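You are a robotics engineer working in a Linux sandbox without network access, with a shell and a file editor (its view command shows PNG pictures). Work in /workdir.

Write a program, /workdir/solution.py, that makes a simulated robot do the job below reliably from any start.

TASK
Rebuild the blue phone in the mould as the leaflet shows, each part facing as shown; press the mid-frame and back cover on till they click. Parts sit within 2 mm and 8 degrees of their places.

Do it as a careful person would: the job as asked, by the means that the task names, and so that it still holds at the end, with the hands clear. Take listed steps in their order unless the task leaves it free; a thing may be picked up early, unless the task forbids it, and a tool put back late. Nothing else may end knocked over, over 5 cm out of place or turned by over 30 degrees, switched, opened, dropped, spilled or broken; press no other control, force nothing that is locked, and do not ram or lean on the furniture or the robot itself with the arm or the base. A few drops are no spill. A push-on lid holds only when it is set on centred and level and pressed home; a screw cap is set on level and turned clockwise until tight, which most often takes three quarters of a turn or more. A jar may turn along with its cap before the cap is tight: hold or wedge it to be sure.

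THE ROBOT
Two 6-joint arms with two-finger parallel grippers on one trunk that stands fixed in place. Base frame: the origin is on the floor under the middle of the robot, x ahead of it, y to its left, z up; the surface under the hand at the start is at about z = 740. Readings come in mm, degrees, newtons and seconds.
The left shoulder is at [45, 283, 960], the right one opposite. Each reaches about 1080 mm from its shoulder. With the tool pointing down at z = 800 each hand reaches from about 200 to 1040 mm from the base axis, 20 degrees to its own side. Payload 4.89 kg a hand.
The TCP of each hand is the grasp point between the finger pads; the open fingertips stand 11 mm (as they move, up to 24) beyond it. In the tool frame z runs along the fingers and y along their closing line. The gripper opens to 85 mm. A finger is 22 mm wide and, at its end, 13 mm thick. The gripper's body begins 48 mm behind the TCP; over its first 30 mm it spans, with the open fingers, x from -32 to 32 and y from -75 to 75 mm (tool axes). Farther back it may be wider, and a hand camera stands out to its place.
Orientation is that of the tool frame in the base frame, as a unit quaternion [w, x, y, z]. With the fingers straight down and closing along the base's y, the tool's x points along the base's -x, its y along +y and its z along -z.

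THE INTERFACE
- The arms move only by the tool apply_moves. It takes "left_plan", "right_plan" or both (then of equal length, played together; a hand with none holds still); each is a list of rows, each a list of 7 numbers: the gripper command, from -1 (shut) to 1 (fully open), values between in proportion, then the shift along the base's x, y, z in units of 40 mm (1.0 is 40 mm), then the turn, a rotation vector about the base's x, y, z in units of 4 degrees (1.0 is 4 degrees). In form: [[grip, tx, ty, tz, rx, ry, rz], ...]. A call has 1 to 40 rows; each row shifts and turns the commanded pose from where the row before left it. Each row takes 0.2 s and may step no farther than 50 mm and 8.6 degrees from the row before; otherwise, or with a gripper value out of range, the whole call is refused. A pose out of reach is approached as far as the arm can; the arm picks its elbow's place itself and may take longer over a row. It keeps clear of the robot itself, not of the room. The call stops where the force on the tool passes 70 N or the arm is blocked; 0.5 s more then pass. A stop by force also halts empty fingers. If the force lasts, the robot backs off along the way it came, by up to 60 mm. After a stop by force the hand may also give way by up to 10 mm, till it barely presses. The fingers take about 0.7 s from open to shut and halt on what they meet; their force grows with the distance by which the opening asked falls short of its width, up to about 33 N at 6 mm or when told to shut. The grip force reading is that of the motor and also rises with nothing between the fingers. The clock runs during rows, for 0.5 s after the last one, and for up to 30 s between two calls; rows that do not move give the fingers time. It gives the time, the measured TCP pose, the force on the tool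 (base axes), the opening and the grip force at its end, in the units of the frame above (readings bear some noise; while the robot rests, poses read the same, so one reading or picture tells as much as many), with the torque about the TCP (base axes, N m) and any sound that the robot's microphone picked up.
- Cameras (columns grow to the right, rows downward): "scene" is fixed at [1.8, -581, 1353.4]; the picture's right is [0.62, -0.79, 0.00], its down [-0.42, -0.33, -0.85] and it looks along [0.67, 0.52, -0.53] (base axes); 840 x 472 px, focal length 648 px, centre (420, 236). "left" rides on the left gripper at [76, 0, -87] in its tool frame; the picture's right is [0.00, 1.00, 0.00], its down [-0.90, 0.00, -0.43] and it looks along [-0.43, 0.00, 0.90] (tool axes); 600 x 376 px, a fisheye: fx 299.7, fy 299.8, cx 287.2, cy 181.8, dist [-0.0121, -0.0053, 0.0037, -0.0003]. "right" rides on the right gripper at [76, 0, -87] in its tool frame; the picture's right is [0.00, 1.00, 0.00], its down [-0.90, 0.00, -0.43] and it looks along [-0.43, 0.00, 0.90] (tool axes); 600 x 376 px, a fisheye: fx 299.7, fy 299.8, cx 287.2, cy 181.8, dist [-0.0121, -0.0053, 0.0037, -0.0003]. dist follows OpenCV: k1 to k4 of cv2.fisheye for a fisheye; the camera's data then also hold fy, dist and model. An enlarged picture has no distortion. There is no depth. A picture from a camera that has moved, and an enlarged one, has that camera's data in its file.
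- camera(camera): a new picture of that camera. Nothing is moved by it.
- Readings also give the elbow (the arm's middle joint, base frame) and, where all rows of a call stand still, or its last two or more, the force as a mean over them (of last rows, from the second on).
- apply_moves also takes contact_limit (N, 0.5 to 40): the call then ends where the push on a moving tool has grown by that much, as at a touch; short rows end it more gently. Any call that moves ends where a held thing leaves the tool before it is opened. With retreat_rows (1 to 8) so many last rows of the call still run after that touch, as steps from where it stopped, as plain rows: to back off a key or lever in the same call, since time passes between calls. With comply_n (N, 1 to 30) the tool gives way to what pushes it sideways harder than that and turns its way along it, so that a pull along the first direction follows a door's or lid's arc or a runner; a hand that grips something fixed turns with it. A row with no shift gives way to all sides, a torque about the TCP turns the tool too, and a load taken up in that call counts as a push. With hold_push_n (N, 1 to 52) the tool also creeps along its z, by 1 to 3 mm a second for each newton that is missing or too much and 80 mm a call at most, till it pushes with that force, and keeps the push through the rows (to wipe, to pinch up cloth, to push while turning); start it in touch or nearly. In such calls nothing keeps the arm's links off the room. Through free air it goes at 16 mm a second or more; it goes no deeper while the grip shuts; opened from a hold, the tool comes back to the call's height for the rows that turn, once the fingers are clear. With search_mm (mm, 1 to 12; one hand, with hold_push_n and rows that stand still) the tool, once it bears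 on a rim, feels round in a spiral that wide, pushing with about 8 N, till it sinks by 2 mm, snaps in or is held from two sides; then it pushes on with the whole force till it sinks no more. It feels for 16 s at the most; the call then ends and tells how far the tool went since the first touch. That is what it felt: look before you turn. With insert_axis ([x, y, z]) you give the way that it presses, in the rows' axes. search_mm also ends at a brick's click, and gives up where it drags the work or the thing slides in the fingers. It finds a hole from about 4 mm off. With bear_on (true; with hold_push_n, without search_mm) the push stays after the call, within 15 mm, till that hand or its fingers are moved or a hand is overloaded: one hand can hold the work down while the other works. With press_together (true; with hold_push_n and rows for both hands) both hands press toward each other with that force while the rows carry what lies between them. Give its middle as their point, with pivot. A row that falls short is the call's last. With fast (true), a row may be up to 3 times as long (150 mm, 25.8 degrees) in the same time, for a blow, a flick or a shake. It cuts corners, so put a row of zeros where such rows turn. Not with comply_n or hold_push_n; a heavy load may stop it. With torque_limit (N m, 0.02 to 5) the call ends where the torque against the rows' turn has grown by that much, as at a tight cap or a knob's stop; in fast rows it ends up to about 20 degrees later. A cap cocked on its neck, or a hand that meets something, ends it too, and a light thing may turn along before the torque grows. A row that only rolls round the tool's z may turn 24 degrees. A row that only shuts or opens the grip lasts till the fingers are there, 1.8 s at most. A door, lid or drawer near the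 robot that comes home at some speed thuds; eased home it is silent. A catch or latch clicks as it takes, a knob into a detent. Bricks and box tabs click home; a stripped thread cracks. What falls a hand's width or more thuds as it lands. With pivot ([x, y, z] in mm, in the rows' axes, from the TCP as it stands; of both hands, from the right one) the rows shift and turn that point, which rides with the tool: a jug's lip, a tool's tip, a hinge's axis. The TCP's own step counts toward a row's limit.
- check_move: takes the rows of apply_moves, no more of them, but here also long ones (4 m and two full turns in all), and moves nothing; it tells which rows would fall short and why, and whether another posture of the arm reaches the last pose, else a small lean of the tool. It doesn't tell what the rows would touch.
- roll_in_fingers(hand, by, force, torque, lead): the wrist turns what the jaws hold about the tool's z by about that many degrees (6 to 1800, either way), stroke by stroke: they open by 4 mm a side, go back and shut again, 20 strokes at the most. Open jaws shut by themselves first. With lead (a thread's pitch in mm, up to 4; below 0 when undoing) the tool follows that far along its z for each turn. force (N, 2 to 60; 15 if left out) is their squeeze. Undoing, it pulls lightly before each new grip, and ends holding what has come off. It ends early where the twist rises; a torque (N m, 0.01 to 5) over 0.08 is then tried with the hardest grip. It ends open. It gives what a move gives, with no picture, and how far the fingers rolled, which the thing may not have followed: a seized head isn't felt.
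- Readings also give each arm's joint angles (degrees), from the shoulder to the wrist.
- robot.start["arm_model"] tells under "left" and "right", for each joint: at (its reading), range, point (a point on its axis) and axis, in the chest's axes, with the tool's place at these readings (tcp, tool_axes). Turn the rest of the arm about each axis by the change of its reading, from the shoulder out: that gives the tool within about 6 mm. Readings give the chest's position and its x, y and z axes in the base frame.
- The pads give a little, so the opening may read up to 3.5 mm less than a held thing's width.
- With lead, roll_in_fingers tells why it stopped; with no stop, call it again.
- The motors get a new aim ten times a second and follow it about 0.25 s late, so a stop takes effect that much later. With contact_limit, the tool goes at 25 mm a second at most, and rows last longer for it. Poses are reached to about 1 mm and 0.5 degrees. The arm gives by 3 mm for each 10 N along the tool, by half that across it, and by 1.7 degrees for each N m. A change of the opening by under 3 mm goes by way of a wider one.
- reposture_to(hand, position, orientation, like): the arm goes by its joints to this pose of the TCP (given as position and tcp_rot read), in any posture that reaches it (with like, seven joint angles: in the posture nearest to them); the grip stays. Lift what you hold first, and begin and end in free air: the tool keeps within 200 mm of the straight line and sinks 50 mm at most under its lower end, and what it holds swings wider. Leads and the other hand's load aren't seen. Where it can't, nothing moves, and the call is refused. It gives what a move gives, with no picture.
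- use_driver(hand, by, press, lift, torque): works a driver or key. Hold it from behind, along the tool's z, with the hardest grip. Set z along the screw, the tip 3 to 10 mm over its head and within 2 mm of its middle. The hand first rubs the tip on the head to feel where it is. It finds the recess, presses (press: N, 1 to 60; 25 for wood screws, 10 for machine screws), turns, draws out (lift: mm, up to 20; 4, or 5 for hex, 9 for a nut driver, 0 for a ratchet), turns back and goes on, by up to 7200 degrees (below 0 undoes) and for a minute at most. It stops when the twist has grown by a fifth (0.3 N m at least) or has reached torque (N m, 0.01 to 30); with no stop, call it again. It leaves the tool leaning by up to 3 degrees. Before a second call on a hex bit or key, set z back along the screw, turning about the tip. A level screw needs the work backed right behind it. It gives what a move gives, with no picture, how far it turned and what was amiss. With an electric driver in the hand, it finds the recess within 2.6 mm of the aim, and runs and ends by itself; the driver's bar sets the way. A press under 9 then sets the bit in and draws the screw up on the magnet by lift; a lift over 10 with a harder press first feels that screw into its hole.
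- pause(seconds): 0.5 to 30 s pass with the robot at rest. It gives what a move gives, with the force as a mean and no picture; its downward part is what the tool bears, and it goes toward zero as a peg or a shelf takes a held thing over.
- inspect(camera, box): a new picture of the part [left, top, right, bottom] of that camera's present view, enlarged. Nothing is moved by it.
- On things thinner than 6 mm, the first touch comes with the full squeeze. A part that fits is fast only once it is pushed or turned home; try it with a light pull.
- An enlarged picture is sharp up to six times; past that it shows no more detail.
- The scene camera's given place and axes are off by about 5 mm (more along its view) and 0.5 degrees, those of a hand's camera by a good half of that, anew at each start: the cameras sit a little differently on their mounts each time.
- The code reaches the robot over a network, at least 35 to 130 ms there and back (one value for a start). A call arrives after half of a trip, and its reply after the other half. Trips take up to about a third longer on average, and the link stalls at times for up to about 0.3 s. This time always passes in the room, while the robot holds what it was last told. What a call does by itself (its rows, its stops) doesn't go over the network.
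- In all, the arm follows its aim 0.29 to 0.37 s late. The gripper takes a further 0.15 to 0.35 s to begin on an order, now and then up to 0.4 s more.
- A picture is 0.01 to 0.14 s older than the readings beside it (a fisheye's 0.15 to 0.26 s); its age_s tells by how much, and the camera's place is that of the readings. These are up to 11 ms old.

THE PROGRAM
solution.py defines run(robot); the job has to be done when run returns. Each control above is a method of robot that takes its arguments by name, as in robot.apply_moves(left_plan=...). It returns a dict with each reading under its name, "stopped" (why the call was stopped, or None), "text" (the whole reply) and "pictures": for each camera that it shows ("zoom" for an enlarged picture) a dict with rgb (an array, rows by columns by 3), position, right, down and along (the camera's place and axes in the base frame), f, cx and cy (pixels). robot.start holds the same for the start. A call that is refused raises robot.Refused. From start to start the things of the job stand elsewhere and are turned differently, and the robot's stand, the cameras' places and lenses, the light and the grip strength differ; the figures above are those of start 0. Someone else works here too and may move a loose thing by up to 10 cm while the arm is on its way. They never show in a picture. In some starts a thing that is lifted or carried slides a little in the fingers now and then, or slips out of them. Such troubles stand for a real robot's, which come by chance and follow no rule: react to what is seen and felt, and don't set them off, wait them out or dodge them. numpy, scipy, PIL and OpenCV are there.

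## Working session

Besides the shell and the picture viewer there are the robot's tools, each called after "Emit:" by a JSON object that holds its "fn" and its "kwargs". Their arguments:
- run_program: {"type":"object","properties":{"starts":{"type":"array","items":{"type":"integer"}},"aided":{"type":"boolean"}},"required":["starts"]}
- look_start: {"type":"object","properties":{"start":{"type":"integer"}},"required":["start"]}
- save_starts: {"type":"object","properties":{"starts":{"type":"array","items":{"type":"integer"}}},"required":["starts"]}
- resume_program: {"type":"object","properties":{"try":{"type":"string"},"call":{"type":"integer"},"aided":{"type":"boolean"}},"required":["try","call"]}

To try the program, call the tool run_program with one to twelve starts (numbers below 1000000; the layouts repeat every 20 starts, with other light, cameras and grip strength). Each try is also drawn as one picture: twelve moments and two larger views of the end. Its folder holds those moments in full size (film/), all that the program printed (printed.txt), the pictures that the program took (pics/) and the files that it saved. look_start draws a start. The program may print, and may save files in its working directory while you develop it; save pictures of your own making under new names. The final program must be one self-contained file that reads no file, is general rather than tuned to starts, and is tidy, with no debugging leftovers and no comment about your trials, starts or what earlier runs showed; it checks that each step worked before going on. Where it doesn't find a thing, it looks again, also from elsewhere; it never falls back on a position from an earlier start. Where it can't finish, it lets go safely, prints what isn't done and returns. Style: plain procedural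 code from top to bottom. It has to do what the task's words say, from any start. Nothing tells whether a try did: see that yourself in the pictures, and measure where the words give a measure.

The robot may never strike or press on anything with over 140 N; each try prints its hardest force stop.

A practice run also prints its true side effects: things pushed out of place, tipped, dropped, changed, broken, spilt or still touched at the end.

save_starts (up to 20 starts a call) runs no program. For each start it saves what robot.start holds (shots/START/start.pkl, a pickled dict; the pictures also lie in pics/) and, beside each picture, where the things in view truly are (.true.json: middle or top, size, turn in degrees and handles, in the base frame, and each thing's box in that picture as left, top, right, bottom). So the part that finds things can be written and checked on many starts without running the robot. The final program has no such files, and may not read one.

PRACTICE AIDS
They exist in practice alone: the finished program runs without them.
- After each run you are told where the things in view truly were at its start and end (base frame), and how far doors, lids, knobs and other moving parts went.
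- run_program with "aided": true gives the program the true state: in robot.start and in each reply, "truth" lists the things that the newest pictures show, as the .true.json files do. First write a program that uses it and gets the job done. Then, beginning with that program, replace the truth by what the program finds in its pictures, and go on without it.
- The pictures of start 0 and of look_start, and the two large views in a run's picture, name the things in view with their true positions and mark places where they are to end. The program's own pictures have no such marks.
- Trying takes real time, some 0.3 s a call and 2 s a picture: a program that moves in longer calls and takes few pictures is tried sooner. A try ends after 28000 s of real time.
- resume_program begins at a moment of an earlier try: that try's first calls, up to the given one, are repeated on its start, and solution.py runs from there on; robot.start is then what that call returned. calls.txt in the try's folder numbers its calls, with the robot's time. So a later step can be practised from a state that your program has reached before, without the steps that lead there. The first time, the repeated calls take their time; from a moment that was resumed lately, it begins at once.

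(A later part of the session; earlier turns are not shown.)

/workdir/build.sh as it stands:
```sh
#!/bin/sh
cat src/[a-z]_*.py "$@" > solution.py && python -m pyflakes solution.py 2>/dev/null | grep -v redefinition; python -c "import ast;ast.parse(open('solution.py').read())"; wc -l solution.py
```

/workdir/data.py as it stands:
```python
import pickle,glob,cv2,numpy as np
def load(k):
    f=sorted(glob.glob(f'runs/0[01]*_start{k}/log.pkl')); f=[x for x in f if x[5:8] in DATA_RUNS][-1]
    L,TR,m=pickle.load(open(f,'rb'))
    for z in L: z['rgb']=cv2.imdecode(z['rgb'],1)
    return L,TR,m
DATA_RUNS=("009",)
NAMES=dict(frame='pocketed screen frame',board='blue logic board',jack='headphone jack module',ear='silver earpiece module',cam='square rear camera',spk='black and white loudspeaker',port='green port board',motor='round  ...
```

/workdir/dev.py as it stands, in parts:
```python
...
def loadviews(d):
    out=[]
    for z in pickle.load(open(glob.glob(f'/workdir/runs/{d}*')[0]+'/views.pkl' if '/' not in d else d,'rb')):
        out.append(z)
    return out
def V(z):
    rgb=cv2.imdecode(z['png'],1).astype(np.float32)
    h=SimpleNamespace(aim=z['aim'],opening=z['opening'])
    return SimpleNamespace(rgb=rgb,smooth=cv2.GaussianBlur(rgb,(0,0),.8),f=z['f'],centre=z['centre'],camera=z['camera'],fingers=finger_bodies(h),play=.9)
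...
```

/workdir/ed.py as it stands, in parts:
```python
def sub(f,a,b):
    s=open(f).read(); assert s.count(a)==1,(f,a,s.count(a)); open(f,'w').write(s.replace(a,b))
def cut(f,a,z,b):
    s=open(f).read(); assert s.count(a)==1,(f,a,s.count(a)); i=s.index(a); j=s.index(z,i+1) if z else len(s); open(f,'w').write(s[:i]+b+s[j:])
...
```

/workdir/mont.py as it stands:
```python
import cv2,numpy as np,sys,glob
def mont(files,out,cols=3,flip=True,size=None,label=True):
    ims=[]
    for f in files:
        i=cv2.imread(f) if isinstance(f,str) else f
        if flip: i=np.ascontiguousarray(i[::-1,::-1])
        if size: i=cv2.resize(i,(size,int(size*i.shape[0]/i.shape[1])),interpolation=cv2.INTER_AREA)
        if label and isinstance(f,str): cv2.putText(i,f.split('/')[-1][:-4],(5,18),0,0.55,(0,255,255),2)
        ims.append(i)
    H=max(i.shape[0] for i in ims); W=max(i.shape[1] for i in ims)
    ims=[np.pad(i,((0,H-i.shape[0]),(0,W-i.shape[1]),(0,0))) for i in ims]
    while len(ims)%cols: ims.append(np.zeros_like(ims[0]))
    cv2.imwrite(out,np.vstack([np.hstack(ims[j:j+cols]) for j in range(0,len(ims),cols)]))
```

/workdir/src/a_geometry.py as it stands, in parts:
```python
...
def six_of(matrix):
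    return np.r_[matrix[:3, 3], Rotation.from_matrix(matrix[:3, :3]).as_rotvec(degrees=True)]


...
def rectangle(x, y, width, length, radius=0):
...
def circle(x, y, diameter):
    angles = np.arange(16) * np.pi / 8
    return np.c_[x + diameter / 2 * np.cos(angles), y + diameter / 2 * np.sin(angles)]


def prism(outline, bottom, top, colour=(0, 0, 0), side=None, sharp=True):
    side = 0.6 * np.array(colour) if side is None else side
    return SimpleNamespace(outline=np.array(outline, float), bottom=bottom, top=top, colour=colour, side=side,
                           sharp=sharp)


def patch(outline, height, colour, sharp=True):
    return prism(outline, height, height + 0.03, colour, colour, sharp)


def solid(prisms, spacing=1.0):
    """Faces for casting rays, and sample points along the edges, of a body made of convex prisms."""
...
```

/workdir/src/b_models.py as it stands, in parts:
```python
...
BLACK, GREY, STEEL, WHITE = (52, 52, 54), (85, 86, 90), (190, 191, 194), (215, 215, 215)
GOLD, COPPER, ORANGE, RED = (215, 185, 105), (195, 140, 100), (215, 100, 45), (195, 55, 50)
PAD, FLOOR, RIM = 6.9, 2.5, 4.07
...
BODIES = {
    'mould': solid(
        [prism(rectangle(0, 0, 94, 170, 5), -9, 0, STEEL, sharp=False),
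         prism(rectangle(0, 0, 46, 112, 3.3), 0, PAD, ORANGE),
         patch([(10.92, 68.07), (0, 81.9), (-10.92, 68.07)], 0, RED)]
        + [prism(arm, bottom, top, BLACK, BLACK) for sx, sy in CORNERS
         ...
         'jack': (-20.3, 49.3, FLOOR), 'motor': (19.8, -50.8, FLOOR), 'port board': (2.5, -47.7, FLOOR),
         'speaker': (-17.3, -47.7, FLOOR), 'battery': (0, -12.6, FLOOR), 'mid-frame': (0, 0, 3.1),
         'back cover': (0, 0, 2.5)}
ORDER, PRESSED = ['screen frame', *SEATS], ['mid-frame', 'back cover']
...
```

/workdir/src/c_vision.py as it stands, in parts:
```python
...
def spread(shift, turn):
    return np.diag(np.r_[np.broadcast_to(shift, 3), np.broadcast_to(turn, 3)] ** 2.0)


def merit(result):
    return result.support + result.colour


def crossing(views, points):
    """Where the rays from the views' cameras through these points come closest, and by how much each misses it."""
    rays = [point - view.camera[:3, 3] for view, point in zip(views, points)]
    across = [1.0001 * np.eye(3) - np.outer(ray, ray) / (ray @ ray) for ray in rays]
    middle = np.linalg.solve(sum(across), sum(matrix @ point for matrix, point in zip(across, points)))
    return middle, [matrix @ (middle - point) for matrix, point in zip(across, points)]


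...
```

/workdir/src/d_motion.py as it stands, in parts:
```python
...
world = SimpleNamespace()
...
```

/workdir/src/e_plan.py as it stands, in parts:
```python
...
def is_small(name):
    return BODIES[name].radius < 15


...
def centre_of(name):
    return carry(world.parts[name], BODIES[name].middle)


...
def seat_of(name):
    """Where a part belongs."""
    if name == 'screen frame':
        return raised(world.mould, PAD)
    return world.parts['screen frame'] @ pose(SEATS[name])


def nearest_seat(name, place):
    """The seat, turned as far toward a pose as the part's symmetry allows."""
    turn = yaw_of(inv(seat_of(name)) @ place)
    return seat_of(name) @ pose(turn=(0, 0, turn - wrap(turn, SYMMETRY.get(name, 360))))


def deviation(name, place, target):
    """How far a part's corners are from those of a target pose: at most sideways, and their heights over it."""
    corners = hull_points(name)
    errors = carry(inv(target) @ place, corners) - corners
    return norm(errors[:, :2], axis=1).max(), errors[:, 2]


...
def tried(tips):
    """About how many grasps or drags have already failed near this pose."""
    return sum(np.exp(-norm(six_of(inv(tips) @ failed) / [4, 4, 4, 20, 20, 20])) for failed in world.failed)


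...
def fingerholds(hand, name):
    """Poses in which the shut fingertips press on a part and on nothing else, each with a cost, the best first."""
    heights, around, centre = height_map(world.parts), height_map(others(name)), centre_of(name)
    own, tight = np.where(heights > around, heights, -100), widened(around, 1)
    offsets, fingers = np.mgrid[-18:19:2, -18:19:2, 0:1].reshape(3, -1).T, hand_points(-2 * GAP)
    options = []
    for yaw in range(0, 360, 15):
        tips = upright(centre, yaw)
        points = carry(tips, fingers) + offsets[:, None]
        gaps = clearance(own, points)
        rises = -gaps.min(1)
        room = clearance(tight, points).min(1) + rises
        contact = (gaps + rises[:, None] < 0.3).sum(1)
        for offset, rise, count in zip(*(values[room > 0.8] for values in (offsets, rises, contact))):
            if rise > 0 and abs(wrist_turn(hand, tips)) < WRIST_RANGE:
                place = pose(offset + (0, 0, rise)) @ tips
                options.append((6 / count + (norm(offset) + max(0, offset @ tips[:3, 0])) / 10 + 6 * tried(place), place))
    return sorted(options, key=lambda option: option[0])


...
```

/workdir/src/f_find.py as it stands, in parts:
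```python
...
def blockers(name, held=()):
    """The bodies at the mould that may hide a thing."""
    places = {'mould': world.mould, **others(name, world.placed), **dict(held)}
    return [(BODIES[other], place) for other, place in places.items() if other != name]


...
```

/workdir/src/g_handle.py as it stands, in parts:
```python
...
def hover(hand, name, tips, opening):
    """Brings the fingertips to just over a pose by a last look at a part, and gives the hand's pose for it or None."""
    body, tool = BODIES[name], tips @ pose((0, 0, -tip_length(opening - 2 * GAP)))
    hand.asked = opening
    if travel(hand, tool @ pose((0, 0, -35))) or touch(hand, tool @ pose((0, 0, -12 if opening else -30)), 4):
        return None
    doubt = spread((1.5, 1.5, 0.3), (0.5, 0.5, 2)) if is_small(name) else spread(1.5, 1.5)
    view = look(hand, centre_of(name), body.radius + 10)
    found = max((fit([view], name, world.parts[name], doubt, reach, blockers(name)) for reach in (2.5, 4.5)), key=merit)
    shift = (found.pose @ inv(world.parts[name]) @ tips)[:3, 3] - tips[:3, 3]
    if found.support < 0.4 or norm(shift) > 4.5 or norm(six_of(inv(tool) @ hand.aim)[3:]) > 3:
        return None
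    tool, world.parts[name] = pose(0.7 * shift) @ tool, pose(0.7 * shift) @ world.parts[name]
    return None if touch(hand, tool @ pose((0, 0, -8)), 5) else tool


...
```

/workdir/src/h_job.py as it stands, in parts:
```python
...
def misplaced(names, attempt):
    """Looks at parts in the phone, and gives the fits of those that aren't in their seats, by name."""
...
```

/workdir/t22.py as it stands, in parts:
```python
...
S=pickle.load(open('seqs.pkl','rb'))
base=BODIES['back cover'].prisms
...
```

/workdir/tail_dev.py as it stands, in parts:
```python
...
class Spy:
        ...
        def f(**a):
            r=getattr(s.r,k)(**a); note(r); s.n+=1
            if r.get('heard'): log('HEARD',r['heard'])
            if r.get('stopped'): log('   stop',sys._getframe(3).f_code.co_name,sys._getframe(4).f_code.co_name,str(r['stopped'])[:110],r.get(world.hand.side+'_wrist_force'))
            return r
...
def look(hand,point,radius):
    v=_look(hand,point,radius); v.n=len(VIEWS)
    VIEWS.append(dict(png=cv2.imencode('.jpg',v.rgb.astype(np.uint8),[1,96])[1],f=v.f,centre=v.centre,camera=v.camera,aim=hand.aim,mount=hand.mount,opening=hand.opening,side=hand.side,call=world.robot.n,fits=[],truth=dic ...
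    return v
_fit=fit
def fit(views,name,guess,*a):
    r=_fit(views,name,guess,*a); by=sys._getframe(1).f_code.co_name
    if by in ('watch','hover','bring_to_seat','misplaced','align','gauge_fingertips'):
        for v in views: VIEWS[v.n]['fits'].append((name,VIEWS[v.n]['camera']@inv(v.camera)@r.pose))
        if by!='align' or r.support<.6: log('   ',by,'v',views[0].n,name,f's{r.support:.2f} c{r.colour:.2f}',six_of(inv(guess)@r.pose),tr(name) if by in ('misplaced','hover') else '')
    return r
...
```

View /workdir/v/a.png

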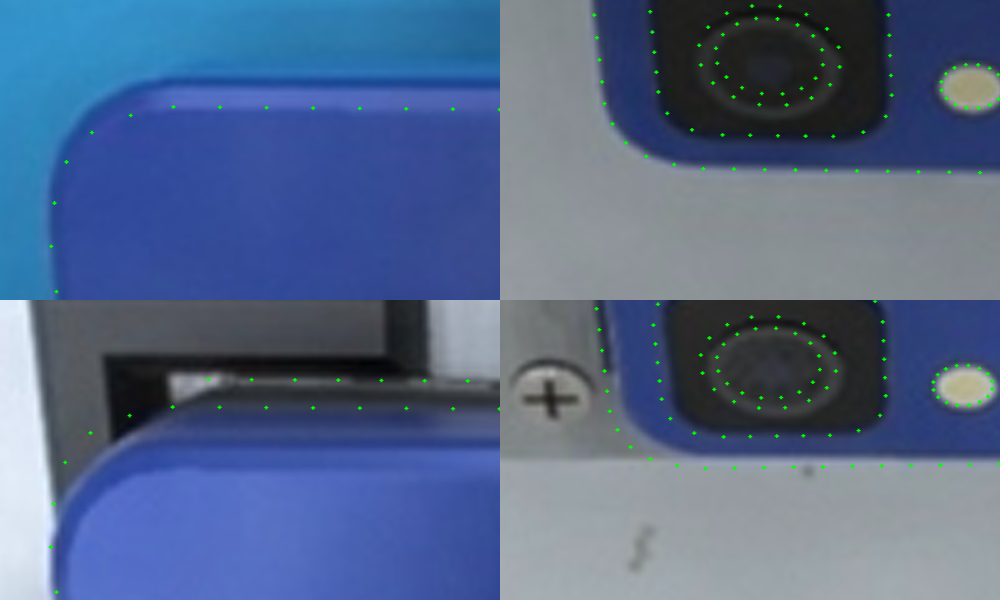

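```bash
cd /workdir; cat > t23.py <<'E'
from t22 import *
col=(55,68,160); feats=base[1:]
def test(name,narrow,margin):
    J=[];worst=[];Q=[]
    for d,i,seq in S[name]:
        hold=inv(seq[0]['aim'])@seq[0]['fits'][0][1]; H=[]
        for k,z in enumerate(seq):
            a,b=(fit([V(z)],name,z['aim']@hold,spread(3,6),r) for r in (narrow,5)); f=b if merit(b)>merit(a)+margin*(k>0) else a; hold=inv(z['aim'])@f.pose; H.append(hold); Q.append((f.support,f.colour))
        for k,(a,b) in enumerate(zip(H,H[1:])):
            J.append(deviation(name,a,b)[0]); worst.append((float(round(J[-1],1)),d[5:],i+k+1))
    print(name,narrow,margin,np.mean(Q,0).round(3),np.percentile(J,[50,80,90,95]).round(2),sorted(worst)[-3:])
def cov(W,L,c,side): return solid([prism(rectangle(0,0,W,L,5),0,8.4-c,col,side),prism(rectangle(0,0,W-2*c,L-2*c,5-c),8.4-c,8.4,col,col)]+feats+slots,2)
for a in [(58.4,120.4,.6,col),(58.4,120.4,.9,col),(58.8,120.8,.9,col),(58.4,120.4,.9,None),(58.8,120.8,.9,None)]:
    BODIES['back cover']=cov(*a); print(a); test('back cover',1,.1)
BODIES['back cover']=solid(base+slots,2); test('back cover',1,.1)
E
time python t23.py 2>&1
```

```text
(58.4, 120.4, 0.6, (55, 68, 160))
back cover 1 0.1 [0.77 0.37] [0.1  0.22 0.41 0.65] [(0.9, '028_start15', 185), (1.0, '022_start12', 184), (1.3, '022_start11', 144)]
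(58.4, 120.4, 0.9, (55, 68, 160))
back cover 1 0.1 [0.77 0.37] [0.09 0.22 0.43 0.65] [(1.0, '022_start12', 184), (1.0, '028_start15', 185), (1.2, '022_start11', 144)]
(58.8, 120.8, 0.9, (55, 68, 160))
back cover 1 0.1 [0.78 0.37] [0.09 0.19 0.37 0.56] [(0.7, '022_start6', 164), (0.7, '022_start9', 142), (1.0, '022_start12', 184)]
(58.4, 120.4, 0.9, None)
back cover 1 0.1 [0.77 0.35] [0.11 0.2  0.36 0.5 ] [(0.8, '029_start24', 150), (0.9, '022_start9', 141), (1.3, '022_start11', 144)]
(58.8, 120.8, 0.9, None)
back cover 1 0.1 [0.76 0.35] [0.12 0.22 0.38 0.6 ] [(0.9, '022_start9', 141), (0.9, '029_start25', 181), (1.1, '022_start11', 144)]
back cover 1 0.1 [0.74 0.34] [0.09 0.28 0.51 0.67] [(0.9, '022_start12', 184), (0.9, '028_start16', 181), (1.1, '022_start11', 146)]
real	1m23.254s
user	2m34.198s
sys	0m2.101s
```

```bash
cd /workdir; grep -h "pick back cover (\|pick mid-frame (\|pick screen frame (" runs/029*/log.txt | awk '{print $3,$(NF-1),$NF}' | sort | tr '\n' ';'; sed -i 's/^for a in .*/for a in [(59.2,121.2,1,col),(59.2,121.2,1.4,col),(58.8,120.8,1.2,col),(58.8,120.4,.9,col)]:/; $d' t23.py; python t23.py
```

```text
back 59.3 19.7;back 59.4 12.2;back 59.4 12.6;back 59.5 15.1;back 59.7 12.5;back 59.7 15.6;back 59.7 16.7;back 59.7 17.7;back 59.8 14.6;back 59.8 15.6;back 59.8 19.4;mid-frame 55.9 9.8;mid-frame 56.0 8.4;mid-frame 56.1 10.1;mid-frame 56.1 7.2;mid-frame 56.1 8.6;mid-frame 56.2 15.0;screen 55.8 10.4;screen 55.9 10.1;screen 55.9 7.0;screen 55.9 7.4;screen 56.0 10.1;screen 56.0 7.5;screen 56.2 10.2;screen 56.2 11.6;screen 56.2 14.6;(59.2, 121.2, 1, (55, 68, 160))
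back cover 1 0.1 [0.78 0.36] [0.1  0.22 0.37 0.51] [(0.6, '022_start9', 140), (0.6, '022_start9', 142), (1.3, '022_start12', 183)]
(59.2, 121.2, 1.4, (55, 68, 160))
back cover 1 0.1 [0.8  0.36] [0.1  0.24 0.41 0.52] [(0.6, '029_start21', 178), (0.7, '023_start14', 161), (1.4, '022_start12', 183)]
(58.8, 120.8, 1.2, (55, 68, 160))
back cover 1 0.1 [0.79 0.37] [0.09 0.19 0.37 0.53] [(0.7, '022_start9', 142), (0.8, '022_start6', 164), (1.0, '022_start12', 184)]
(58.8, 120.4, 0.9, (55, 68, 160))
back cover 1 0.1 [0.78 0.37] [0.08 0.21 0.35 0.63] [(0.7, '022_start11', 144), (0.7, '022_start6', 164), (0.7, '029_start25', 182)]
```

```bash
cd /workdir; grep -n "back cover': solid" -A4 src/b_models.py; grep -n "'camera': solid" -A9 src/b_models.py; grep -n "PAD, FLOOR" src/b_models.py; grep -n "fit(" src/[f-h]_*.py | cut -c1-170; cat ed.py
```

```text
67:    'back cover': solid(
68-        [prism(rectangle(0, 0, 58.4, 119.6, 5), 0, 8.4, (55, 68, 160)),
69-         patch(rectangle(18.13, 49.03, 15, 15, 3), 8.4, BLACK), patch(circle(5.44, 51.73, 4.1), 8.4, (225, 222, 195)),
70-         patch(circle(18.3, 49.2, 9.2), 8.43, GREY), patch(circle(18.3, 49.2, 7), 8.46, (35, 35, 38))], 2),
71-}
33:    'camera': solid(
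34-        [prism(rectangle(0, 0, 11.85, 11.85, 0.8), 1.2, 4.1, (68, 68, 70), (125, 125, 120)),
35-         prism(rectangle(0, 0, 11.85, 11.85, 0.8), 0, 1.2, (225, 130, 50), (85, 58, 38)),
36-         patch(rectangle(-5.35, 0, 1.1, 10.8), 4.1, (155, 153, 148), sharp=False),
37-         patch(rectangle(0, -5.35, 10.8, 1.1), 4.1, (155, 153, 148), sharp=False),
38-         prism(circle(0, 0, 7.9), 4.1, 5.3, (45, 45, 46), (45, 45, 46), sharp=False),
39-         prism(circle(0, 0, 7.2), 5.3, 5.7, (110, 113, 116), (45, 45, 46)),
40-         patch(circle(0, 0, 5.6), 5.7, (64, 64, 66)), patch(circle(0, 0, 2.2), 5.73, (66, 72, 112), sharp=False)], 0.6),
41-    'earpiece': solid(
42-        [prism(rectangle(0, 0, 14.67, 8.63, 1.3), 0, 3.5, STEEL), patch(rectangle(0, 0, 10, 4, 1.8), 3.5, BLACK)], 0.6),
6:PAD, FLOOR, RIM = 6.9, 2.5, 4.07
src/f_find.py:38:    def misfit(x):
src/f_find.py:55:            found = fit([look(hand, world.mould[:3, 3], 85)], 'mould', world.mould, spread(3, 0.3), 4)
src/f_find.py:86:    fits = [(score, fit([view], name, guess, spread(5, 12), 1.3 * pixel_size(body)))
src/f_find.py:119:    flat = fit(found.views, name, flat, spread((2, 2, 3), (0.1, 0.1, 3)), 1.5, blockers(name)).pose
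src/g_handle.py:19:    found = fit([view], name, hand.aim @ hold.pose, doubt, 2.5 if is_small(name) else 5)
src/g_handle.py:35:    found = max((fit([view], name, world.parts[name], doubt, reach, blockers(name)) for reach in (2.5, 4.5)), key=merit)
src/g_handle.py:117:        found = fit([view], base, home, spread(1.2, 0.15), 3, blockers(base, {name: hand.aim @ hold.pose}))
src/h_job.py:9:        found = fit([view], name, place, spread(2, 0.2), 4.5, blockers(name))
src/h_job.py:21:        found = fit(views, name, world.parts.get(name, seat_of(name)), spread(1.5, 4), 2.5, blockers(name))
def sub(f,a,b):
    s=open(f).read(); assert s.count(a)==1,(f,a,s.count(a)); open(f,'w').write(s.replace(a,b))
def cut(f,a,z,b):
    s=open(f).read(); assert s.count(a)==1,(f,a,s.count(a)); i=s.index(a); j=s.index(z,i+1) if z else len(s); open(f,'w').write(s[:i]+b+s[j:])
A,B,C,D,P,F,G,H=['/workdir/src/'+n+'.py' for n in 'a_geometry b_models c_vision d_motion e_plan f_find g_handle h_job'.split()]
```

```bash
cd /workdir; python - <<'E'
from ed import *
cut(B,"    'back cover': solid(","}\n",'''    'back cover': solid(
        [prism(rectangle(0, 0, 59.2, 121.2, 5), 0, 7.1, BLUE, BLUE),
         prism(rectangle(0, 0, 56.6, 118.6, 3.7), 7.1, 8.4, BLUE, BLUE),
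         patch(rectangle(18.13, 49.03, 15, 15, 3), 8.4, BLACK), patch(circle(5.44, 51.73, 4.1), 8.4, (225, 222, 195)),
         patch(circle(18.3, 49.2, 9.2), 8.43, GREY), patch(circle(18.3, 49.2, 7), 8.46, (35, 35, 38))]
        + [patch(rectangle(-21.9 + 2.42 * k, -48.65, 1, 5.3), 8.4, (25, 28, 45)) for k in range(5)], 2),
''')
sub(B,"GOLD, COPPER, ORANGE, RED = (215, 185, 105), (195, 140, 100), (215, 100, 45), (195, 55, 50)","GOLD, COPPER, ORANGE, RED, BLUE = (215, 185, 105), (195, 140, 100), (215, 100, 45), (195, 55, 50), (55, 68, 160)")
sub(B,"PAD, FLOOR, RIM = 6.9, 2.5, 4.07","PAD, FLOOR, RIM = 6.9, 3.05, 4.62")
sub(B,"'mid-frame': (0, 0, 3.1)","'mid-frame': (0, 0, 3.65)")
sub(B,"'back cover': (0, 0, 2.5)","'back cover': (0, 0, 3.05)")
sub(C,"def crossing(",'''def refit(views, name, guess, doubt, blockers=()):
    """The best of fits that reach ever farther from the guess; the farther, the better it has to be."""
    fits = [(fit(views, name, guess, doubt, reach, blockers), reach) for reach in (1, 2.5, 4.5)]
    return max(fits, key=lambda pair: merit(pair[0]) - 0.025 * pair[1])[0]


def crossing(''')
sub(G,"found = fit([view], name, hand.aim @ hold.pose, doubt, 2.5 if is_small(name) else 5)","found = refit([view], name, hand.aim @ hold.pose, doubt)")
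sub(G,"""    view = look(hand, centre_of(name), body.radius + 10)
    found = max((fit([view], name, world.parts[name], doubt, reach, blockers(name)) for reach in (2.5, 4.5)), key=merit)
""","""    found = refit([look(hand, centre_of(name), body.radius + 10)], name, world.parts[name], doubt, blockers(name))
""")
sub(G,"found = fit([view], base, home, spread(1.2, 0.15), 3, blockers(","found = refit([view], base, home, spread(1.2, 0.15), blockers(")
sub(H,"found = fit([view], name, place, spread(2, 0.2), 4.5, blockers(name))","found = refit([view], name, place, spread(2, 0.2), blockers(name))")
sub(H,"found = fit(views, name, world.parts.get(name, seat_of(name)), spread(1.5, 4), 2.5, blockers(name))","found = refit(views, name, world.parts.get(name, seat_of(name)), spread(1.5, 4), blockers(name))")
sub(P,"""                options.append((6 / count + (norm(offset) + max(0, offset @ tips[:3, 0])) / 10 + 6 * tried(place), place))
""","""                cover = max(0, offset @ tips[:3, 0])
                options.append((6 / count + (norm(offset) + cover) / 10 + 6 * tried(place), place))
""")
sub('tail_dev.py',"""_fit=fit
def fit(views,name,guess,*a):
    r=_fit(views,name,guess,*a); by=sys._getframe(1).f_code.co_name""","""_fit=refit
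def refit(views,name,guess,*a):
    r=_fit(views,name,guess,*a); by=sys._getframe(1).f_code.co_name""")
E
awk 'length>120{print FILENAME": "FNR}' src/*.py
cat > t24.py <<'E'
from dev import *
import dev
N={'screen frame':'pocketed screen frame','logic board':'blue logic board','jack':'headphone jack module','earpiece':'silver earpiece module','camera':'square rear camera','speaker':'black and white loudspeaker','port board':'green port board','motor':'round vibration motor','battery':'yellow-banded battery','mid-frame':'small mid-frame','back cover':'blue back cover'}
_dev=deviation; LAST={}
def dv(name,a,b):
    r=_dev(name,a,b); LAST[name]=(r[0],r[1].max(),six_of(inv(b)@a)[2]); return r
dev.deviation=dv
R={}
for d in sys.argv[1:]:
    L=loadviews(d); i=0
    while i<len(L)-1:
        z=L[i]; names=list(dict.fromkeys(n for n,_ in z['fits']))
        if z['by']=='view_from' and z['placed'] and names and names[0] in('mould','screen frame') and 'screen frame' in z['placed'] and (len(names)>1):
            world.mould=z['mould']; world.parts=dict(z['parts']); world.placed=list(z['placed'])
            for n in z['placed'][1:]:
                if n in world.parts: world.parts[n]=nearest_seat(n,world.parts[n])
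            views=[V(z),V(L[i+1])]; dev.close_views=lambda *a:views
            names=names[1:]; LAST.clear(); w=misplaced(names,0)
            for n in names:
                t=L[i+1]['truth'].get(N[n]); bad=t['tilt']>2
                if n in LAST and not bad and n not in w: R.setdefault(n,[]).append(LAST[n])
                if bad or n in w: print(d,i,n,'flagged' if n in w else 'MISSED','TRUE' if bad else 'false',t['tilt'],np.round(LAST.get(n,0),2),f's{w[n].support:.2f} c{w[n].colour:.2f}' if n in w else '')
            i+=1
        i+=1
for n,r in R.items(): print(n,len(r),np.median(r,0),np.max(r,0))
E
(python t24.py 027_start9 029_start20 029_start21 > o1.txt 2>&1 &  python t24.py 029_start22 029_start23 029_start25 028_start16 > o2.txt 2>&1; wait); cat o1.txt o2.txt
```

```text
027_start9 38 logic board flagged TRUE 5 [1.66 2.81 1.14] s0.78 c0.86
027_start9 40 logic board flagged TRUE 5 [1.68 2.71 1.19] s0.69 c0.86
027_start9 76 earpiece flagged TRUE 10 [2.09 2.7  1.28] s0.84 c0.88
027_start9 78 earpiece flagged TRUE 10 [2.15 2.47 1.16] s0.86 c0.85
027_start9 100 motor flagged TRUE 19 [1.87 1.68 1.42] s0.76 c0.82
027_start9 102 motor flagged TRUE 19 [2.97 2.42 1.12] s0.69 c0.85
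027_start9 129 speaker flagged TRUE 9 [1.84 2.31 1.09] s0.84 c0.91
027_start9 131 speaker flagged TRUE 9 [1.98 2.27 1.06] s0.78 c0.95
027_start9 136 speaker flagged TRUE 9 [1.89 2.34 1.09] s0.85 c0.88
027_start9 138 speaker flagged TRUE 9 [1.99 2.24 1.06] s0.78 c0.94
027_start9 143 speaker flagged TRUE 9 [1.88 2.28 1.07] s0.84 c0.89
027_start9 145 speaker flagged TRUE 9 [1.96 2.24 1.05] s0.77 c0.95
029_start21 180 back cover flagged TRUE 3 [2.51 6.34 2.82] s0.82 c0.68
029_start21 182 back cover flagged TRUE 3 [2.42 5.95 2.76] s0.89 c0.55
screen frame 33 [0.52 0.15 0.  ] [0.63 0.39 0.09]
logic board 29 [0.7  0.29 0.02] [0.75 1.   0.21]
camera 39 [0.47 0.08 0.01] [1.23 1.09 0.33]
earpiece 22 [ 0.47  0.09 -0.07] [0.51 0.23 0.  ]
jack 24 [0.49 0.15 0.01] [0.57 0.28 0.12]
motor 15 [ 0.73 -0.05 -0.16] [ 0.82  0.06 -0.07]
port board 12 [0.35 0.31 0.12] [0.52 0.67 0.26]
speaker 6 [ 0.32  0.03 -0.23] [ 0.59  0.3  -0.09]
battery 3 [0.37 0.42 0.24] [0.49 0.52 0.24]
mid-frame 3 [0.7  0.84 0.66] [1.06 0.97 0.67]
back cover 3 [0.37 1.3  1.03] [0.59 1.34 1.04]
029_start22 95 motor flagged TRUE 17 [2.11 2.02 1.03] s0.84 c0.83
029_start22 97 motor flagged TRUE 17 [2.34 2.3  1.05] s0.83 c0.85
029_start25 88 camera flagged TRUE 14 [2.37 2.98 1.45] s0.76 c0.66
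029_start25 90 camera flagged TRUE 14 [2.45 2.67 1.21] s0.83 c0.59
028_start16 157 camera flagged false 0 [0.82 1.27 0.41] s0.70 c0.72
screen frame 41 [0.51 0.14 0.02] [0.7  0.39 0.09]
logic board 34 [0.57 0.47 0.04] [0.69 0.67 0.19]
camera 45 [0.38 0.23 0.04] [1.08 1.17 0.33]
earpiece 25 [ 0.4   0.08 -0.09] [ 0.65  0.22 -0.05]
jack 21 [ 0.63  0.26 -0.02] [0.9  0.41 0.14]
motor 16 [ 0.47 -0.08 -0.18] [ 0.86  0.03 -0.09]
port board 12 [0.38 0.54 0.19] [0.53 0.75 0.44]
speaker 8 [ 0.31  0.06 -0.21] [ 0.44  0.34 -0.12]
battery 4 [0.39 0.28 0.13] [0.45 0.41 0.27]
mid-frame 4 [0.54 1.04 0.74] [0.75 1.12 0.76]
back cover 4 [0.59 1.3  1.  ] [1.02 1.58 1.05]
```

```bash
cd /workdir; ./build.sh tail_dev.py
```

```text
1544 solution.py
```

Emit:
{"fn": "run_program", "kwargs": {"starts": [26,27,28,29,30,31,32], "aided": true}}

```text
start 26: the program ran to its end; ended at 735 s after 204 calls; force stops 0; side effects: none; picture: runs/030_start26/film.png
truly, at the start (base frame, mm): pocketed screen frame middle [698.0, -17.0, 748.0], turned -177.0 degrees; blue logic board middle [580.0, -76.0, 744.0], turned -24.0 degrees; headphone jack module middle [463.0, -293.0, 742.0], turned 47.0 degrees; silver earpiece module middle [591.0, -196.0, 745.0], turned 81.0 degrees; square rear camera middle [679.0, -213.0, 746.0], turned -116.0 degrees; black and white loudspeaker middle [458.0, -57.0, 742.0], turned 5.0 degrees; green port board middle [690.0, -308.0, 742.0], turned -29.0 degrees; round vibration motor middle [592.0, -141.0, 745.0], turned 52.0 degrees; yellow-banded battery middle [712.0, 87.0, 752.0], turned 74.0 degrees; small mid-frame middle [482.0, 214.0, 749.0], turned 10.0 degrees; blue back cover middle [481.0, 102.0, 750.0], turned -93.0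 degrees; label middle [471.0, -440.0, 815.0], turned -90.0 degrees; label feeder middle [511.0, -440.0, 777.0], turned -90.0 degrees; leaflet middle [862.0, -69.0, 873.0], turned -92.0 degrees; mailer left inner wall middle [445.0, -568.0, 741.0], turned to 0.0 degrees (shut 90.0, open 0.0); orange narrow plug middle [527.0, 418.0, 743.0], turned -90.0 degrees
truly, at the end (base frame, mm): pocketed screen frame middle [633.0, -49.0, 758.0], turned -177.0 degrees; blue logic board middle [580.0, -76.0, 744.0], turned -24.0 degrees; headphone jack module middle [463.0, -293.0, 742.0], turned 47.0 degrees; silver earpiece module middle [591.0, -196.0, 745.0], turned 81.0 degrees; square rear camera middle [679.0, -213.0, 746.0], turned -116.0 degrees; black and white loudspeaker middle [458.0, -57.0, 742.0], turned 5.0 degrees; green port board middle [690.0, -308.0, 742.0], turned -29.0 degrees; round vibration motor middle [592.0, -141.0, 745.0], turned 52.0 degrees; yellow-banded battery middle [712.0, 87.0, 752.0], turned 74.0 degrees; small mid-frame middle [482.0, 214.0, 749.0], turned 10.0 degrees; blue back cover middle [481.0, 102.0, 750.0], turned -93.0 degrees; label middle [471.0, -440.0, 815.0], turned -90.0 degrees; mailer left wall top middle [445.0, -600.0, 741.0], turned to 0.0 degrees (shut 90.0, open 0.0); mailer left inner wall middle [445.0, -568.0, 741.0], turned to 0.0 degrees (shut 90.0, open 0.0); mailer left outer wall middle [445.0, -632.0, 741.0], turned to -0.0 degrees (shut 90.0, open 0.0); mailer left back ear middle [529.0, -640.0, 741.0], turned to 0.0 degrees (shut 90.0, open 0.0)
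truly, parts that move: mailer left inner wall turns from 90 (shut) to 0 (open) degrees: 0 at the start, 0 to 0 on the way, 0 at the end; mailer left wall top turns from 90 (shut) to 0 (open) degrees: 0 at the start, 0 to 0 on the way, 0 at the end; mailer left outer wall turns from 90 (shut) to 0 (open) degrees: -0 at the start, -0 to -0 on the way, -0 at the end; mailer left back ear turns from 90 (shut) to 0 (open) degrees: 0 at the start, 0 to 0 on the way, 0 at the end
Stopped: the screen frame was not found. Not done: screen frame, logic board, camera, earpiece, jack, motor, port board, speaker, battery, mid-frame, back cover
calls 204 views 93 cpu 365

start 27: the program ran to its end; ended at 949 s after 411 calls; force stops 0; side effects: none; picture: runs/030_start27/film.png
truly, at the start (base frame, mm): pocketed screen frame middle [381.0, 196.0, 753.0], turned -47.0 degrees; blue logic board middle [334.0, 95.0, 742.0], turned -23.0 degrees; headphone jack module middle [350.0, 15.0, 742.0], turned 37.0 degrees; silver earpiece module middle [637.0, -30.0, 742.0], turned -125.0 degrees; square rear camera middle [372.0, 93.0, 743.0], turned 45.0 degrees; black and white loudspeaker middle [637.0, -159.0, 742.0], turned -128.0 degrees; green port board middle [439.0, -73.0, 745.0], turned -134.0 degrees; round vibration motor middle [503.0, 134.0, 751.0], turned -142.0 degrees; yellow-banded battery middle [601.0, 307.0, 750.0], turned 103.0 degrees; small mid-frame middle [442.0, 341.0, 752.0], turned -56.0 degrees; blue back cover middle [609.0, 129.0, 749.0], turned 29.0 degrees; leaflet middle [786.0, 100.0, 873.0], turned -90.0 degrees; wiring chart middle [774.0, 740.0, 873.0], turned -90.0 degrees; label middle [371.0, -340.0, 815.0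], turned -90.0 degrees; label feeder middle [411.0, -340.0, 777.0], turned -90.0 degrees; orange narrow plug middle [427.0, 518.0, 743.0], turned -90.0 degrees
truly, at the end (base frame, mm): pocketed screen frame middle [490.0, 100.0, 759.0], turned -90.0 degrees; blue logic board middle [518.0, 99.0, 761.0], turned -90.0 degrees; headphone jack module middle [540.0, 120.0, 761.0], turned -91.0 degrees; silver earpiece module middle [542.0, 100.0, 761.0], turned -90.0 degrees; square rear camera middle [540.0, 81.0, 762.0], turned -90.0 degrees; black and white loudspeaker middle [442.0, 117.0, 761.0], turned -90.0 degrees; green port board middle [443.0, 97.0, 761.0], turned -90.0 degrees; round vibration motor middle [439.0, 80.0, 761.0], turned -11.0 degrees; yellow-banded battery middle [478.0, 100.0, 761.0], turned -91.0 degrees; small mid-frame middle [490.0, 100.0, 762.0], turned -90.0 degrees; blue back cover middle [490.0, 100.0, 763.0], turned -90.0 degrees; orange wide plug middle [427.0, 582.0, 744.0], turned -90.0 degrees; white narrow plug middle [427.0, 648.0, 743.0], turned -90.0 degrees; mailer back wall middle [431.0, -655.0, 741.0], turned to -0.0 degrees (shut 90.0, open 0.0); mailer left back ear middle [429.0, -540.0, 741.0], turned to 0.0 degrees (shut 90.0, open 0.0); orange narrow plug middle [427.0, 518.0, 743.0], turned -90.0 degrees
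truly, parts that move: mailer back wall turns from 90 (shut) to 0 (open) degrees: -0 at the start, -0 to -0 on the way, -0 at the end; mailer left back ear turns from 90 (shut) to 0 (open) degrees: 0 at the start, 0 to 0 on the way, 0 at the end; mailer left lid wing turns from 90 (shut) to 0 (open) degrees: 0 at the start, 0 to 0 on the way, 0 at the end; mailer lid turns from 90 (shut) to 0 (open) degrees: -0 at the start, -0 to -0 on the way, -0 at the end
The phone is rebuilt.
calls 411 views 155 cpu 268

start 28: the program ran to its end; ended at 997 s after 419 calls; force stops 0; side effects: none; picture: runs/030_start28/film.png
truly, at the start (base frame, mm): pocketed screen frame middle [390.0, -51.0, 748.0], turned 135.0 degrees; blue logic board middle [485.0, 113.0, 742.0], turned -2.0 degrees; headphone jack module middle [667.0, -113.0, 742.0], turned -15.0 degrees; silver earpiece module middle [389.0, 55.0, 742.0], turned 147.0 degrees; square rear camera middle [526.0, -122.0, 746.0], turned -25.0 degrees; black and white loudspeaker middle [686.0, -158.0, 742.0], turned 37.0 degrees; green port board middle [484.0, -182.0, 749.0], turned 36.0 degrees; round vibration motor middle [522.0, 215.0, 745.0], turned -42.0 degrees; yellow-banded battery middle [603.0, 107.0, 744.0], turned 175.0 degrees; small mid-frame middle [400.0, 355.0, 745.0], turned -4.0 degrees; blue back cover middle [545.0, 361.0, 744.0], turned 96.0 degrees; leaflet middle [769.0, 126.0, 873.0], turned -90.0 degrees; label middle [371.0, -390.0, 815.0], turned -90.0 degrees; orange narrow plug middle [427.0, 468.0, 743.0], turned -90.0 degrees; label feeder middle [411.0, -390.0, 777.0], turned -90.0 degrees; orange wide plug middle [427.0, 532.0, 744.0], turned -90.0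 degrees
truly, at the end (base frame, mm): pocketed screen frame middle [490.0, 50.0, 759.0], turned -90.0 degrees; blue logic board middle [518.0, 50.0, 761.0], turned -90.0 degrees; headphone jack module middle [540.0, 70.0, 761.0], turned -90.0 degrees; silver earpiece module middle [542.0, 49.0, 761.0], turned 90.0 degrees; square rear camera middle [540.0, 31.0, 762.0], turned -91.0 degrees; black and white loudspeaker middle [443.0, 67.0, 761.0], turned 90.0 degrees; green port board middle [443.0, 47.0, 761.0], turned -90.0 degrees; round vibration motor middle [439.0, 30.0, 761.0], turned -19.0 degrees; yellow-banded battery middle [478.0, 50.0, 761.0], turned -90.0 degrees; small mid-frame middle [490.0, 50.0, 762.0], turned -90.0 degrees; blue back cover middle [490.0, 50.0, 763.0], turned -90.0 degrees; white narrow plug middle [427.0, 598.0, 743.0], turned -90.0 degrees; mailer left back ear middle [429.0, -590.0, 741.0], turned to 0.0 degrees (shut 90.0, open 0.0); orange wide plug middle [427.0, 532.0, 744.0], turned -90.0 degrees; mailer left lid wing middle [515.0, -602.0, 741.0], turned to 0.0 degrees (shut 90.0, open 0.0); label middle [371.0, -390.0, 815.0], turned -90.0 degrees
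truly, parts that move: mailer left back ear turns from 90 (shut) to 0 (open) degrees: 0 at the start, 0 to 0 on the way, 0 at the end; mailer left lid wing turns from 90 (shut) to 0 (open) degrees: 0 at the start, 0 to 0 on the way, 0 at the end; mailer left outer wall turns from 90 (shut) to 0 (open) degrees: -0 at the start, -0 to -0 on the way, -0 at the end; mailer back wall turns from 90 (shut) to 0 (open) degrees: -0 at the start, -0 to -0 on the way, -0 at the end; mailer left inner wall turns from 90 (shut) to 0 (open) degrees: 0 at the start, 0 to 0 on the way, 0 at the end; mailer left wall top turns from 90 (shut) to 0 (open) degrees: 0 at the start, 0 to 0 on the way, 0 at the end
The phone is rebuilt.
calls 419 views 157 cpu 271

start 29: the program ran to its end; ended at 811 s after 368 calls; force stops 0; side effects: none; picture: runs/030_start29/film.png
truly, at the start (base frame, mm): pocketed screen frame middle [405.0, 313.0, 743.0], turned -113.0 degrees; blue logic board middle [487.0, -169.0, 752.0], turned 36.0 degrees; headphone jack module middle [633.0, -189.0, 742.0], turned 0.0 degrees; silver earpiece module middle [401.0, -281.0, 742.0], turned 113.0 degrees; square rear camera middle [588.0, -156.0, 746.0], turned -43.0 degrees; black and white loudspeaker middle [645.0, -14.0, 742.0], turned -50.0 degrees; green port board middle [350.0, -194.0, 742.0], turned 126.0 degrees; round vibration motor middle [545.0, -140.0, 745.0], turned -45.0 degrees; yellow-banded battery middle [600.0, 78.0, 749.0], turned 178.0 degrees; small mid-frame middle [343.0, 99.0, 745.0], turned -173.0 degrees; blue back cover middle [468.0, 107.0, 753.0], turned -74.0 degrees; leaflet middle [774.0, -76.0, 873.0], turned -91.0 degrees; orange narrow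 plug middle [427.0, 418.0, 743.0], turned -90.0 degrees; label feeder middle [411.0, -440.0, 777.0], turned -90.0 degrees; label middle [371.0, -440.0, 815.0], turned -90.0 degrees; orange wide plug middle [427.0, 482.0, 744.0], turned -90.0 degrees
truly, at the end (base frame, mm): pocketed screen frame middle [490.0, 0.0, 759.0], turned -90.0 degrees; blue logic board middle [518.0, 0.0, 761.0], turned -90.0 degrees; headphone jack module middle [540.0, 21.0, 761.0], turned -90.0 degrees; silver earpiece module middle [542.0, 1.0, 761.0], turned -89.0 degrees; square rear camera middle [541.0, -18.0, 762.0], turned -91.0 degrees; black and white loudspeaker middle [443.0, 18.0, 761.0], turned -90.0 degrees; green port board middle [443.0, -2.0, 761.0], turned -89.0 degrees; round vibration motor middle [439.0, -20.0, 761.0], turned -16.0 degrees; yellow-banded battery middle [477.0, 0.0, 761.0], turned -90.0 degrees; small mid-frame middle [490.0, 0.0, 762.0], turned -90.0 degrees; blue back cover middle [490.0, 0.0, 763.0], turned -90.0 degrees; label middle [371.0, -440.0, 815.0], turned -90.0 degrees; white narrow plug middle [427.0, 548.0, 743.0], turned -90.0 degrees; mailer left back ear middle [429.0, -640.0, 741.0], turned to 0.0 degrees (shut 90.0, open 0.0); label feeder middle [411.0, -440.0, 777.0], turned -90.0 degrees; mailer left lid wing middle [515.0, -652.0, 741.0], turned to 0.0 degrees (shut 90.0, open 0.0)
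truly, parts that move: mailer left back ear turns from 90 (shut) to 0 (open) degrees: 0 at the start, 0 to 0 on the way, 0 at the end; mailer left lid wing turns from 90 (shut) to 0 (open) degrees: 0 at the start, 0 to 0 on the way, 0 at the end; mailer left wall top turns from 90 (shut) to 0 (open) degrees: 0 at the start, 0 to 0 on the way, 0 at the end; mailer left inner wall turns from 90 (shut) to 0 (open) degrees: 0 at the start, 0 to 0 on the way, 0 at the end
The phone is rebuilt.
calls 368 views 144 cpu 227

start 30: the program ran to its end; ended at 1563 s after 529 calls; force stops 0; side effects: none; picture: runs/030_start30/film.png
truly, at the start (base frame, mm): pocketed screen frame middle [503.0, -38.0, 750.0], turned 90.0 degrees; blue logic board middle [672.0, -117.0, 742.0], turned -32.0 degrees; headphone jack module middle [459.0, -154.0, 742.0], turned 65.0 degrees; silver earpiece module middle [668.0, -60.0, 742.0], turned -57.0 degrees; square rear camera middle [524.0, -161.0, 743.0], turned 44.0 degrees; black and white loudspeaker middle [680.0, -209.0, 742.0], turned -16.0 degrees; green port board middle [558.0, 44.0, 745.0], turned 72.0 degrees; round vibration motor middle [588.0, -41.0, 742.0], turned -29.0 degrees; yellow-banded battery middle [401.0, 131.0, 748.0], turned -19.0 degrees; small mid-frame middle [520.0, 175.0, 745.0], turned 89.0 degrees; blue back cover middle [662.0, 114.0, 752.0], turned -166.0 degrees; orange narrow plug middle [477.0, 318.0, 743.0], turned -90.0 degrees; orange wide plug middle [477.0, 382.0, 744.0], turned -90.0 degrees; leaflet middle [831.0, -160.0, 873.0], turned -91.0 degrees; white narrow plug middle [477.0, 448.0, 743.0], turned -90.0 degrees; orange test lead middle [371.0,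 350.0, 742.0]
truly, at the end (base frame, mm): pocketed screen frame middle [540.0, -100.0, 759.0], turned -90.0 degrees; blue logic board middle [568.0, -100.0, 761.0], turned -90.0 degrees; headphone jack module middle [590.0, -80.0, 761.0], turned -90.0 degrees; silver earpiece module middle [591.0, -100.0, 761.0], turned 90.0 degrees; square rear camera middle [590.0, -119.0, 762.0], turned -90.0 degrees; black and white loudspeaker middle [680.0, -209.0, 742.0], turned -16.0 degrees; green port board middle [558.0, 44.0, 745.0], turned 72.0 degrees; round vibration motor middle [655.0, -103.0, 742.0], turned 75.0 degrees; yellow-banded battery middle [401.0, 131.0, 748.0], turned -19.0 degrees; small mid-frame middle [520.0, 175.0, 745.0], turned 89.0 degrees; blue back cover middle [662.0, 114.0, 752.0], turned -166.0 degrees; label middle [421.0, -540.0, 815.0], turned -90.0 degrees; label feeder middle [461.0, -540.0, 777.0], turned -90.0 degrees; mailer left inner wall middle [395.0, -668.0, 741.0], turned to 0.0 degrees (shut 90.0, open 0.0); mailer left wall top middle [395.0, -700.0, 741.0], turned to 0.0 degrees (shut 90.0, open 0.0); white narrow plug middle [477.0, 448.0, 743.0], turned -90.0 degrees
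truly, parts that move: mailer left inner wall turns from 90 (shut) to 0 (open) degrees: 0 at the start, 0 to 0 on the way, 0 at the end; mailer left wall top turns from 90 (shut) to 0 (open) degrees: 0 at the start, 0 to 0 on the way, 0 at the end; mailer left outer wall turns from 90 (shut) to 0 (open) degrees: -0 at the start, -0 to -0 on the way, -0 at the end; mailer left back ear turns from 90 (shut) to 0 (open) degrees: 0 at the start, 0 to 0 on the way, 0 at the end
Stopped: the motor could not be seated. Not done: motor, port board, speaker, battery, mid-frame, back cover
calls 529 views 180 cpu 588

start 31: the program ran to its end; ended at 850 s after 371 calls; force stops 0; side effects: none; picture: runs/030_start31/film.png
truly, at the start (base frame, mm): pocketed screen frame middle [672.0, -68.0, 743.0], turned 174.0 degrees; blue logic board middle [397.0, -157.0, 742.0], turned 130.0 degrees; headphone jack module middle [524.0, -190.0, 745.0], turned -38.0 degrees; silver earpiece module middle [465.0, -335.0, 742.0], turned 166.0 degrees; square rear camera middle [680.0, -160.0, 743.0], turned -91.0 degrees; black and white loudspeaker middle [426.0, -10.0, 742.0], turned -106.0 degrees; green port board middle [461.0, 71.0, 745.0], turned -82.0 degrees; round vibration motor middle [410.0, -253.0, 742.0], turned 65.0 degrees; yellow-banded battery middle [685.0, 217.0, 744.0], turned 158.0 degrees; small mid-frame middle [453.0, 224.0, 745.0], turned -90.0 degrees; blue back cover middle [579.0, 64.0, 748.0], turned -175.0 degrees; orange narrow plug middle [477.0, 368.0, 743.0], turned -90.0 degrees; label middle [421.0, -490.0, 815.0], turned -90.0 degrees; label feeder middle [461.0, -490.0, 777.0], turned -90.0 degrees; orange wide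 plug middle [477.0, 432.0, 744.0], turned -90.0 degrees; white narrow plug middle [477.0, 498.0, 743.0], turned -90.0 degrees
truly, at the end (base frame, mm): pocketed screen frame middle [540.0, -50.0, 759.0], turned -90.0 degrees; blue logic board middle [568.0, -50.0, 761.0], turned -91.0 degrees; headphone jack module middle [590.0, -30.0, 761.0], turned -88.0 degrees; silver earpiece module middle [592.0, -50.0, 761.0], turned -89.0 degrees; square rear camera middle [591.0, -69.0, 762.0], turned -90.0 degrees; black and white loudspeaker middle [493.0, -33.0, 761.0], turned -90.0 degrees; green port board middle [493.0, -53.0, 761.0], turned -90.0 degrees; round vibration motor middle [489.0, -70.0, 761.0], turned 106.0 degrees; yellow-banded battery middle [528.0, -50.0, 761.0], turned -90.0 degrees; small mid-frame middle [540.0, -50.0, 762.0], turned -90.0 degrees; blue back cover middle [540.0, -50.0, 763.0], turned -90.0 degrees; label middle [421.0, -490.0, 815.0], turned -90.0 degrees; label feeder middle [461.0, -490.0, 777.0], turned -90.0 degrees; mailer left inner wall middle [395.0, -618.0, 741.0], turned to 0.0 degrees (shut 90.0, open 0.0); mailer left wall top middle [395.0, -650.0, 741.0], turned to 0.0 degrees (shut 90.0, open 0.0); mailer left back ear middle [479.0, -690.0, 741.0], turned to 0.0 degrees (shut 90.0, open 0.0)
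truly, parts that move: mailer left inner wall turns from 90 (shut) to 0 (open) degrees: 0 at the start, 0 to 0 on the way, 0 at the end; mailer left wall top turns from 90 (shut) to 0 (open) degrees: 0 at the start, 0 to 0 on the way, 0 at the end; mailer left back ear turns from 90 (shut) to 0 (open) degrees: 0 at the start, 0 to 0 on the way, 0 at the end
The phone is rebuilt.
calls 371 views 145 cpu 239

start 32: the program ran to its end; ended at 953 s after 428 calls; force stops 0; side effects: none; picture: runs/030_start32/film.png
truly, at the start (base frame, mm): pocketed screen frame middle [391.0, 35.0, 749.0], turned 173.0 degrees; blue logic board middle [368.0, -172.0, 744.0], turned 146.0 degrees; headphone jack module middle [509.0, -292.0, 742.0], turned -126.0 degrees; silver earpiece module middle [513.0, -44.0, 751.0], turned 167.0 degrees; square rear camera middle [350.0, -114.0, 743.0], turned -20.0 degrees; black and white loudspeaker middle [487.0, -96.0, 745.0], turned -20.0 degrees; green port board middle [490.0, 33.0, 751.0], turned -2.0 degrees; round vibration motor middle [427.0, -287.0, 742.0], turned 113.0 degrees; yellow-banded battery middle [641.0, -9.0, 742.0], turned 54.0 degrees; small mid-frame middle [555.0, 132.0, 754.0], turned 113.0 degrees; blue back cover middle [623.0, 284.0, 746.0], turned 12.0 degrees; label middle [371.0, -440.0, 815.0], turned -90.0 degrees; label feeder middle [411.0, -440.0, 777.0], turned -90.0 degrees; leaflet middle [792.0, -22.0, 873.0], turned -89.0 degrees; orange narrow plug middle [427.0, 418.0, 743.0], turned -90.0 degrees; orange wide plug middle [427.0, 482.0, 744.0], turned -90.0 degrees
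truly, at the end (base frame, mm): pocketed screen frame middle [490.0, 0.0, 759.0], turned -90.0 degrees; blue logic board middle [518.0, 0.0, 761.0], turned -90.0 degrees; headphone jack module middle [540.0, 20.0, 761.0], turned -91.0 degrees; silver earpiece module middle [542.0, 0.0, 761.0], turned -89.0 degrees; square rear camera middle [540.0, -19.0, 762.0], turned -90.0 degrees; black and white loudspeaker middle [443.0, 17.0, 761.0], turned -90.0 degrees; green port board middle [443.0, -3.0, 761.0], turned -90.0 degrees; round vibration motor middle [439.0, -20.0, 761.0], turned 134.0 degrees; yellow-banded battery middle [478.0, 0.0, 761.0], turned -90.0 degrees; small mid-frame middle [490.0, 0.0, 762.0], turned -90.0 degrees; blue back cover middle [490.0, 0.0, 763.0], turned -90.0 degrees; label middle [371.0, -440.0, 815.0], turned -90.0 degrees; white narrow plug middle [427.0, 548.0, 743.0], turned -90.0 degrees; mailer left back ear middle [429.0, -640.0, 741.0], turned to 0.0 degrees (shut 90.0, open 0.0); label feeder middle [411.0, -440.0, 777.0], turned -90.0 degrees; mailer left lid wing middle [515.0, -652.0, 741.0], turned to 0.0 degrees (shut 90.0, open 0.0)
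truly, parts that move: mailer left back ear turns from 90 (shut) to 0 (open) degrees: 0 at the start, 0 to 0 on the way, 0 at the end; mailer left lid wing turns from 90 (shut) to 0 (open) degrees: 0 at the start, 0 to 0 on the way, 0 at the end; mailer left wall top turns from 90 (shut) to 0 (open) degrees: 0 at the start, 0 to 0 on the way, 0 at the end; mailer left inner wall turns from 90 (shut) to 0 (open) degrees: 0 at the start, 0 to 0 on the way, 0 at the end
The phone is rebuilt.
calls 428 views 162 cpu 250
```

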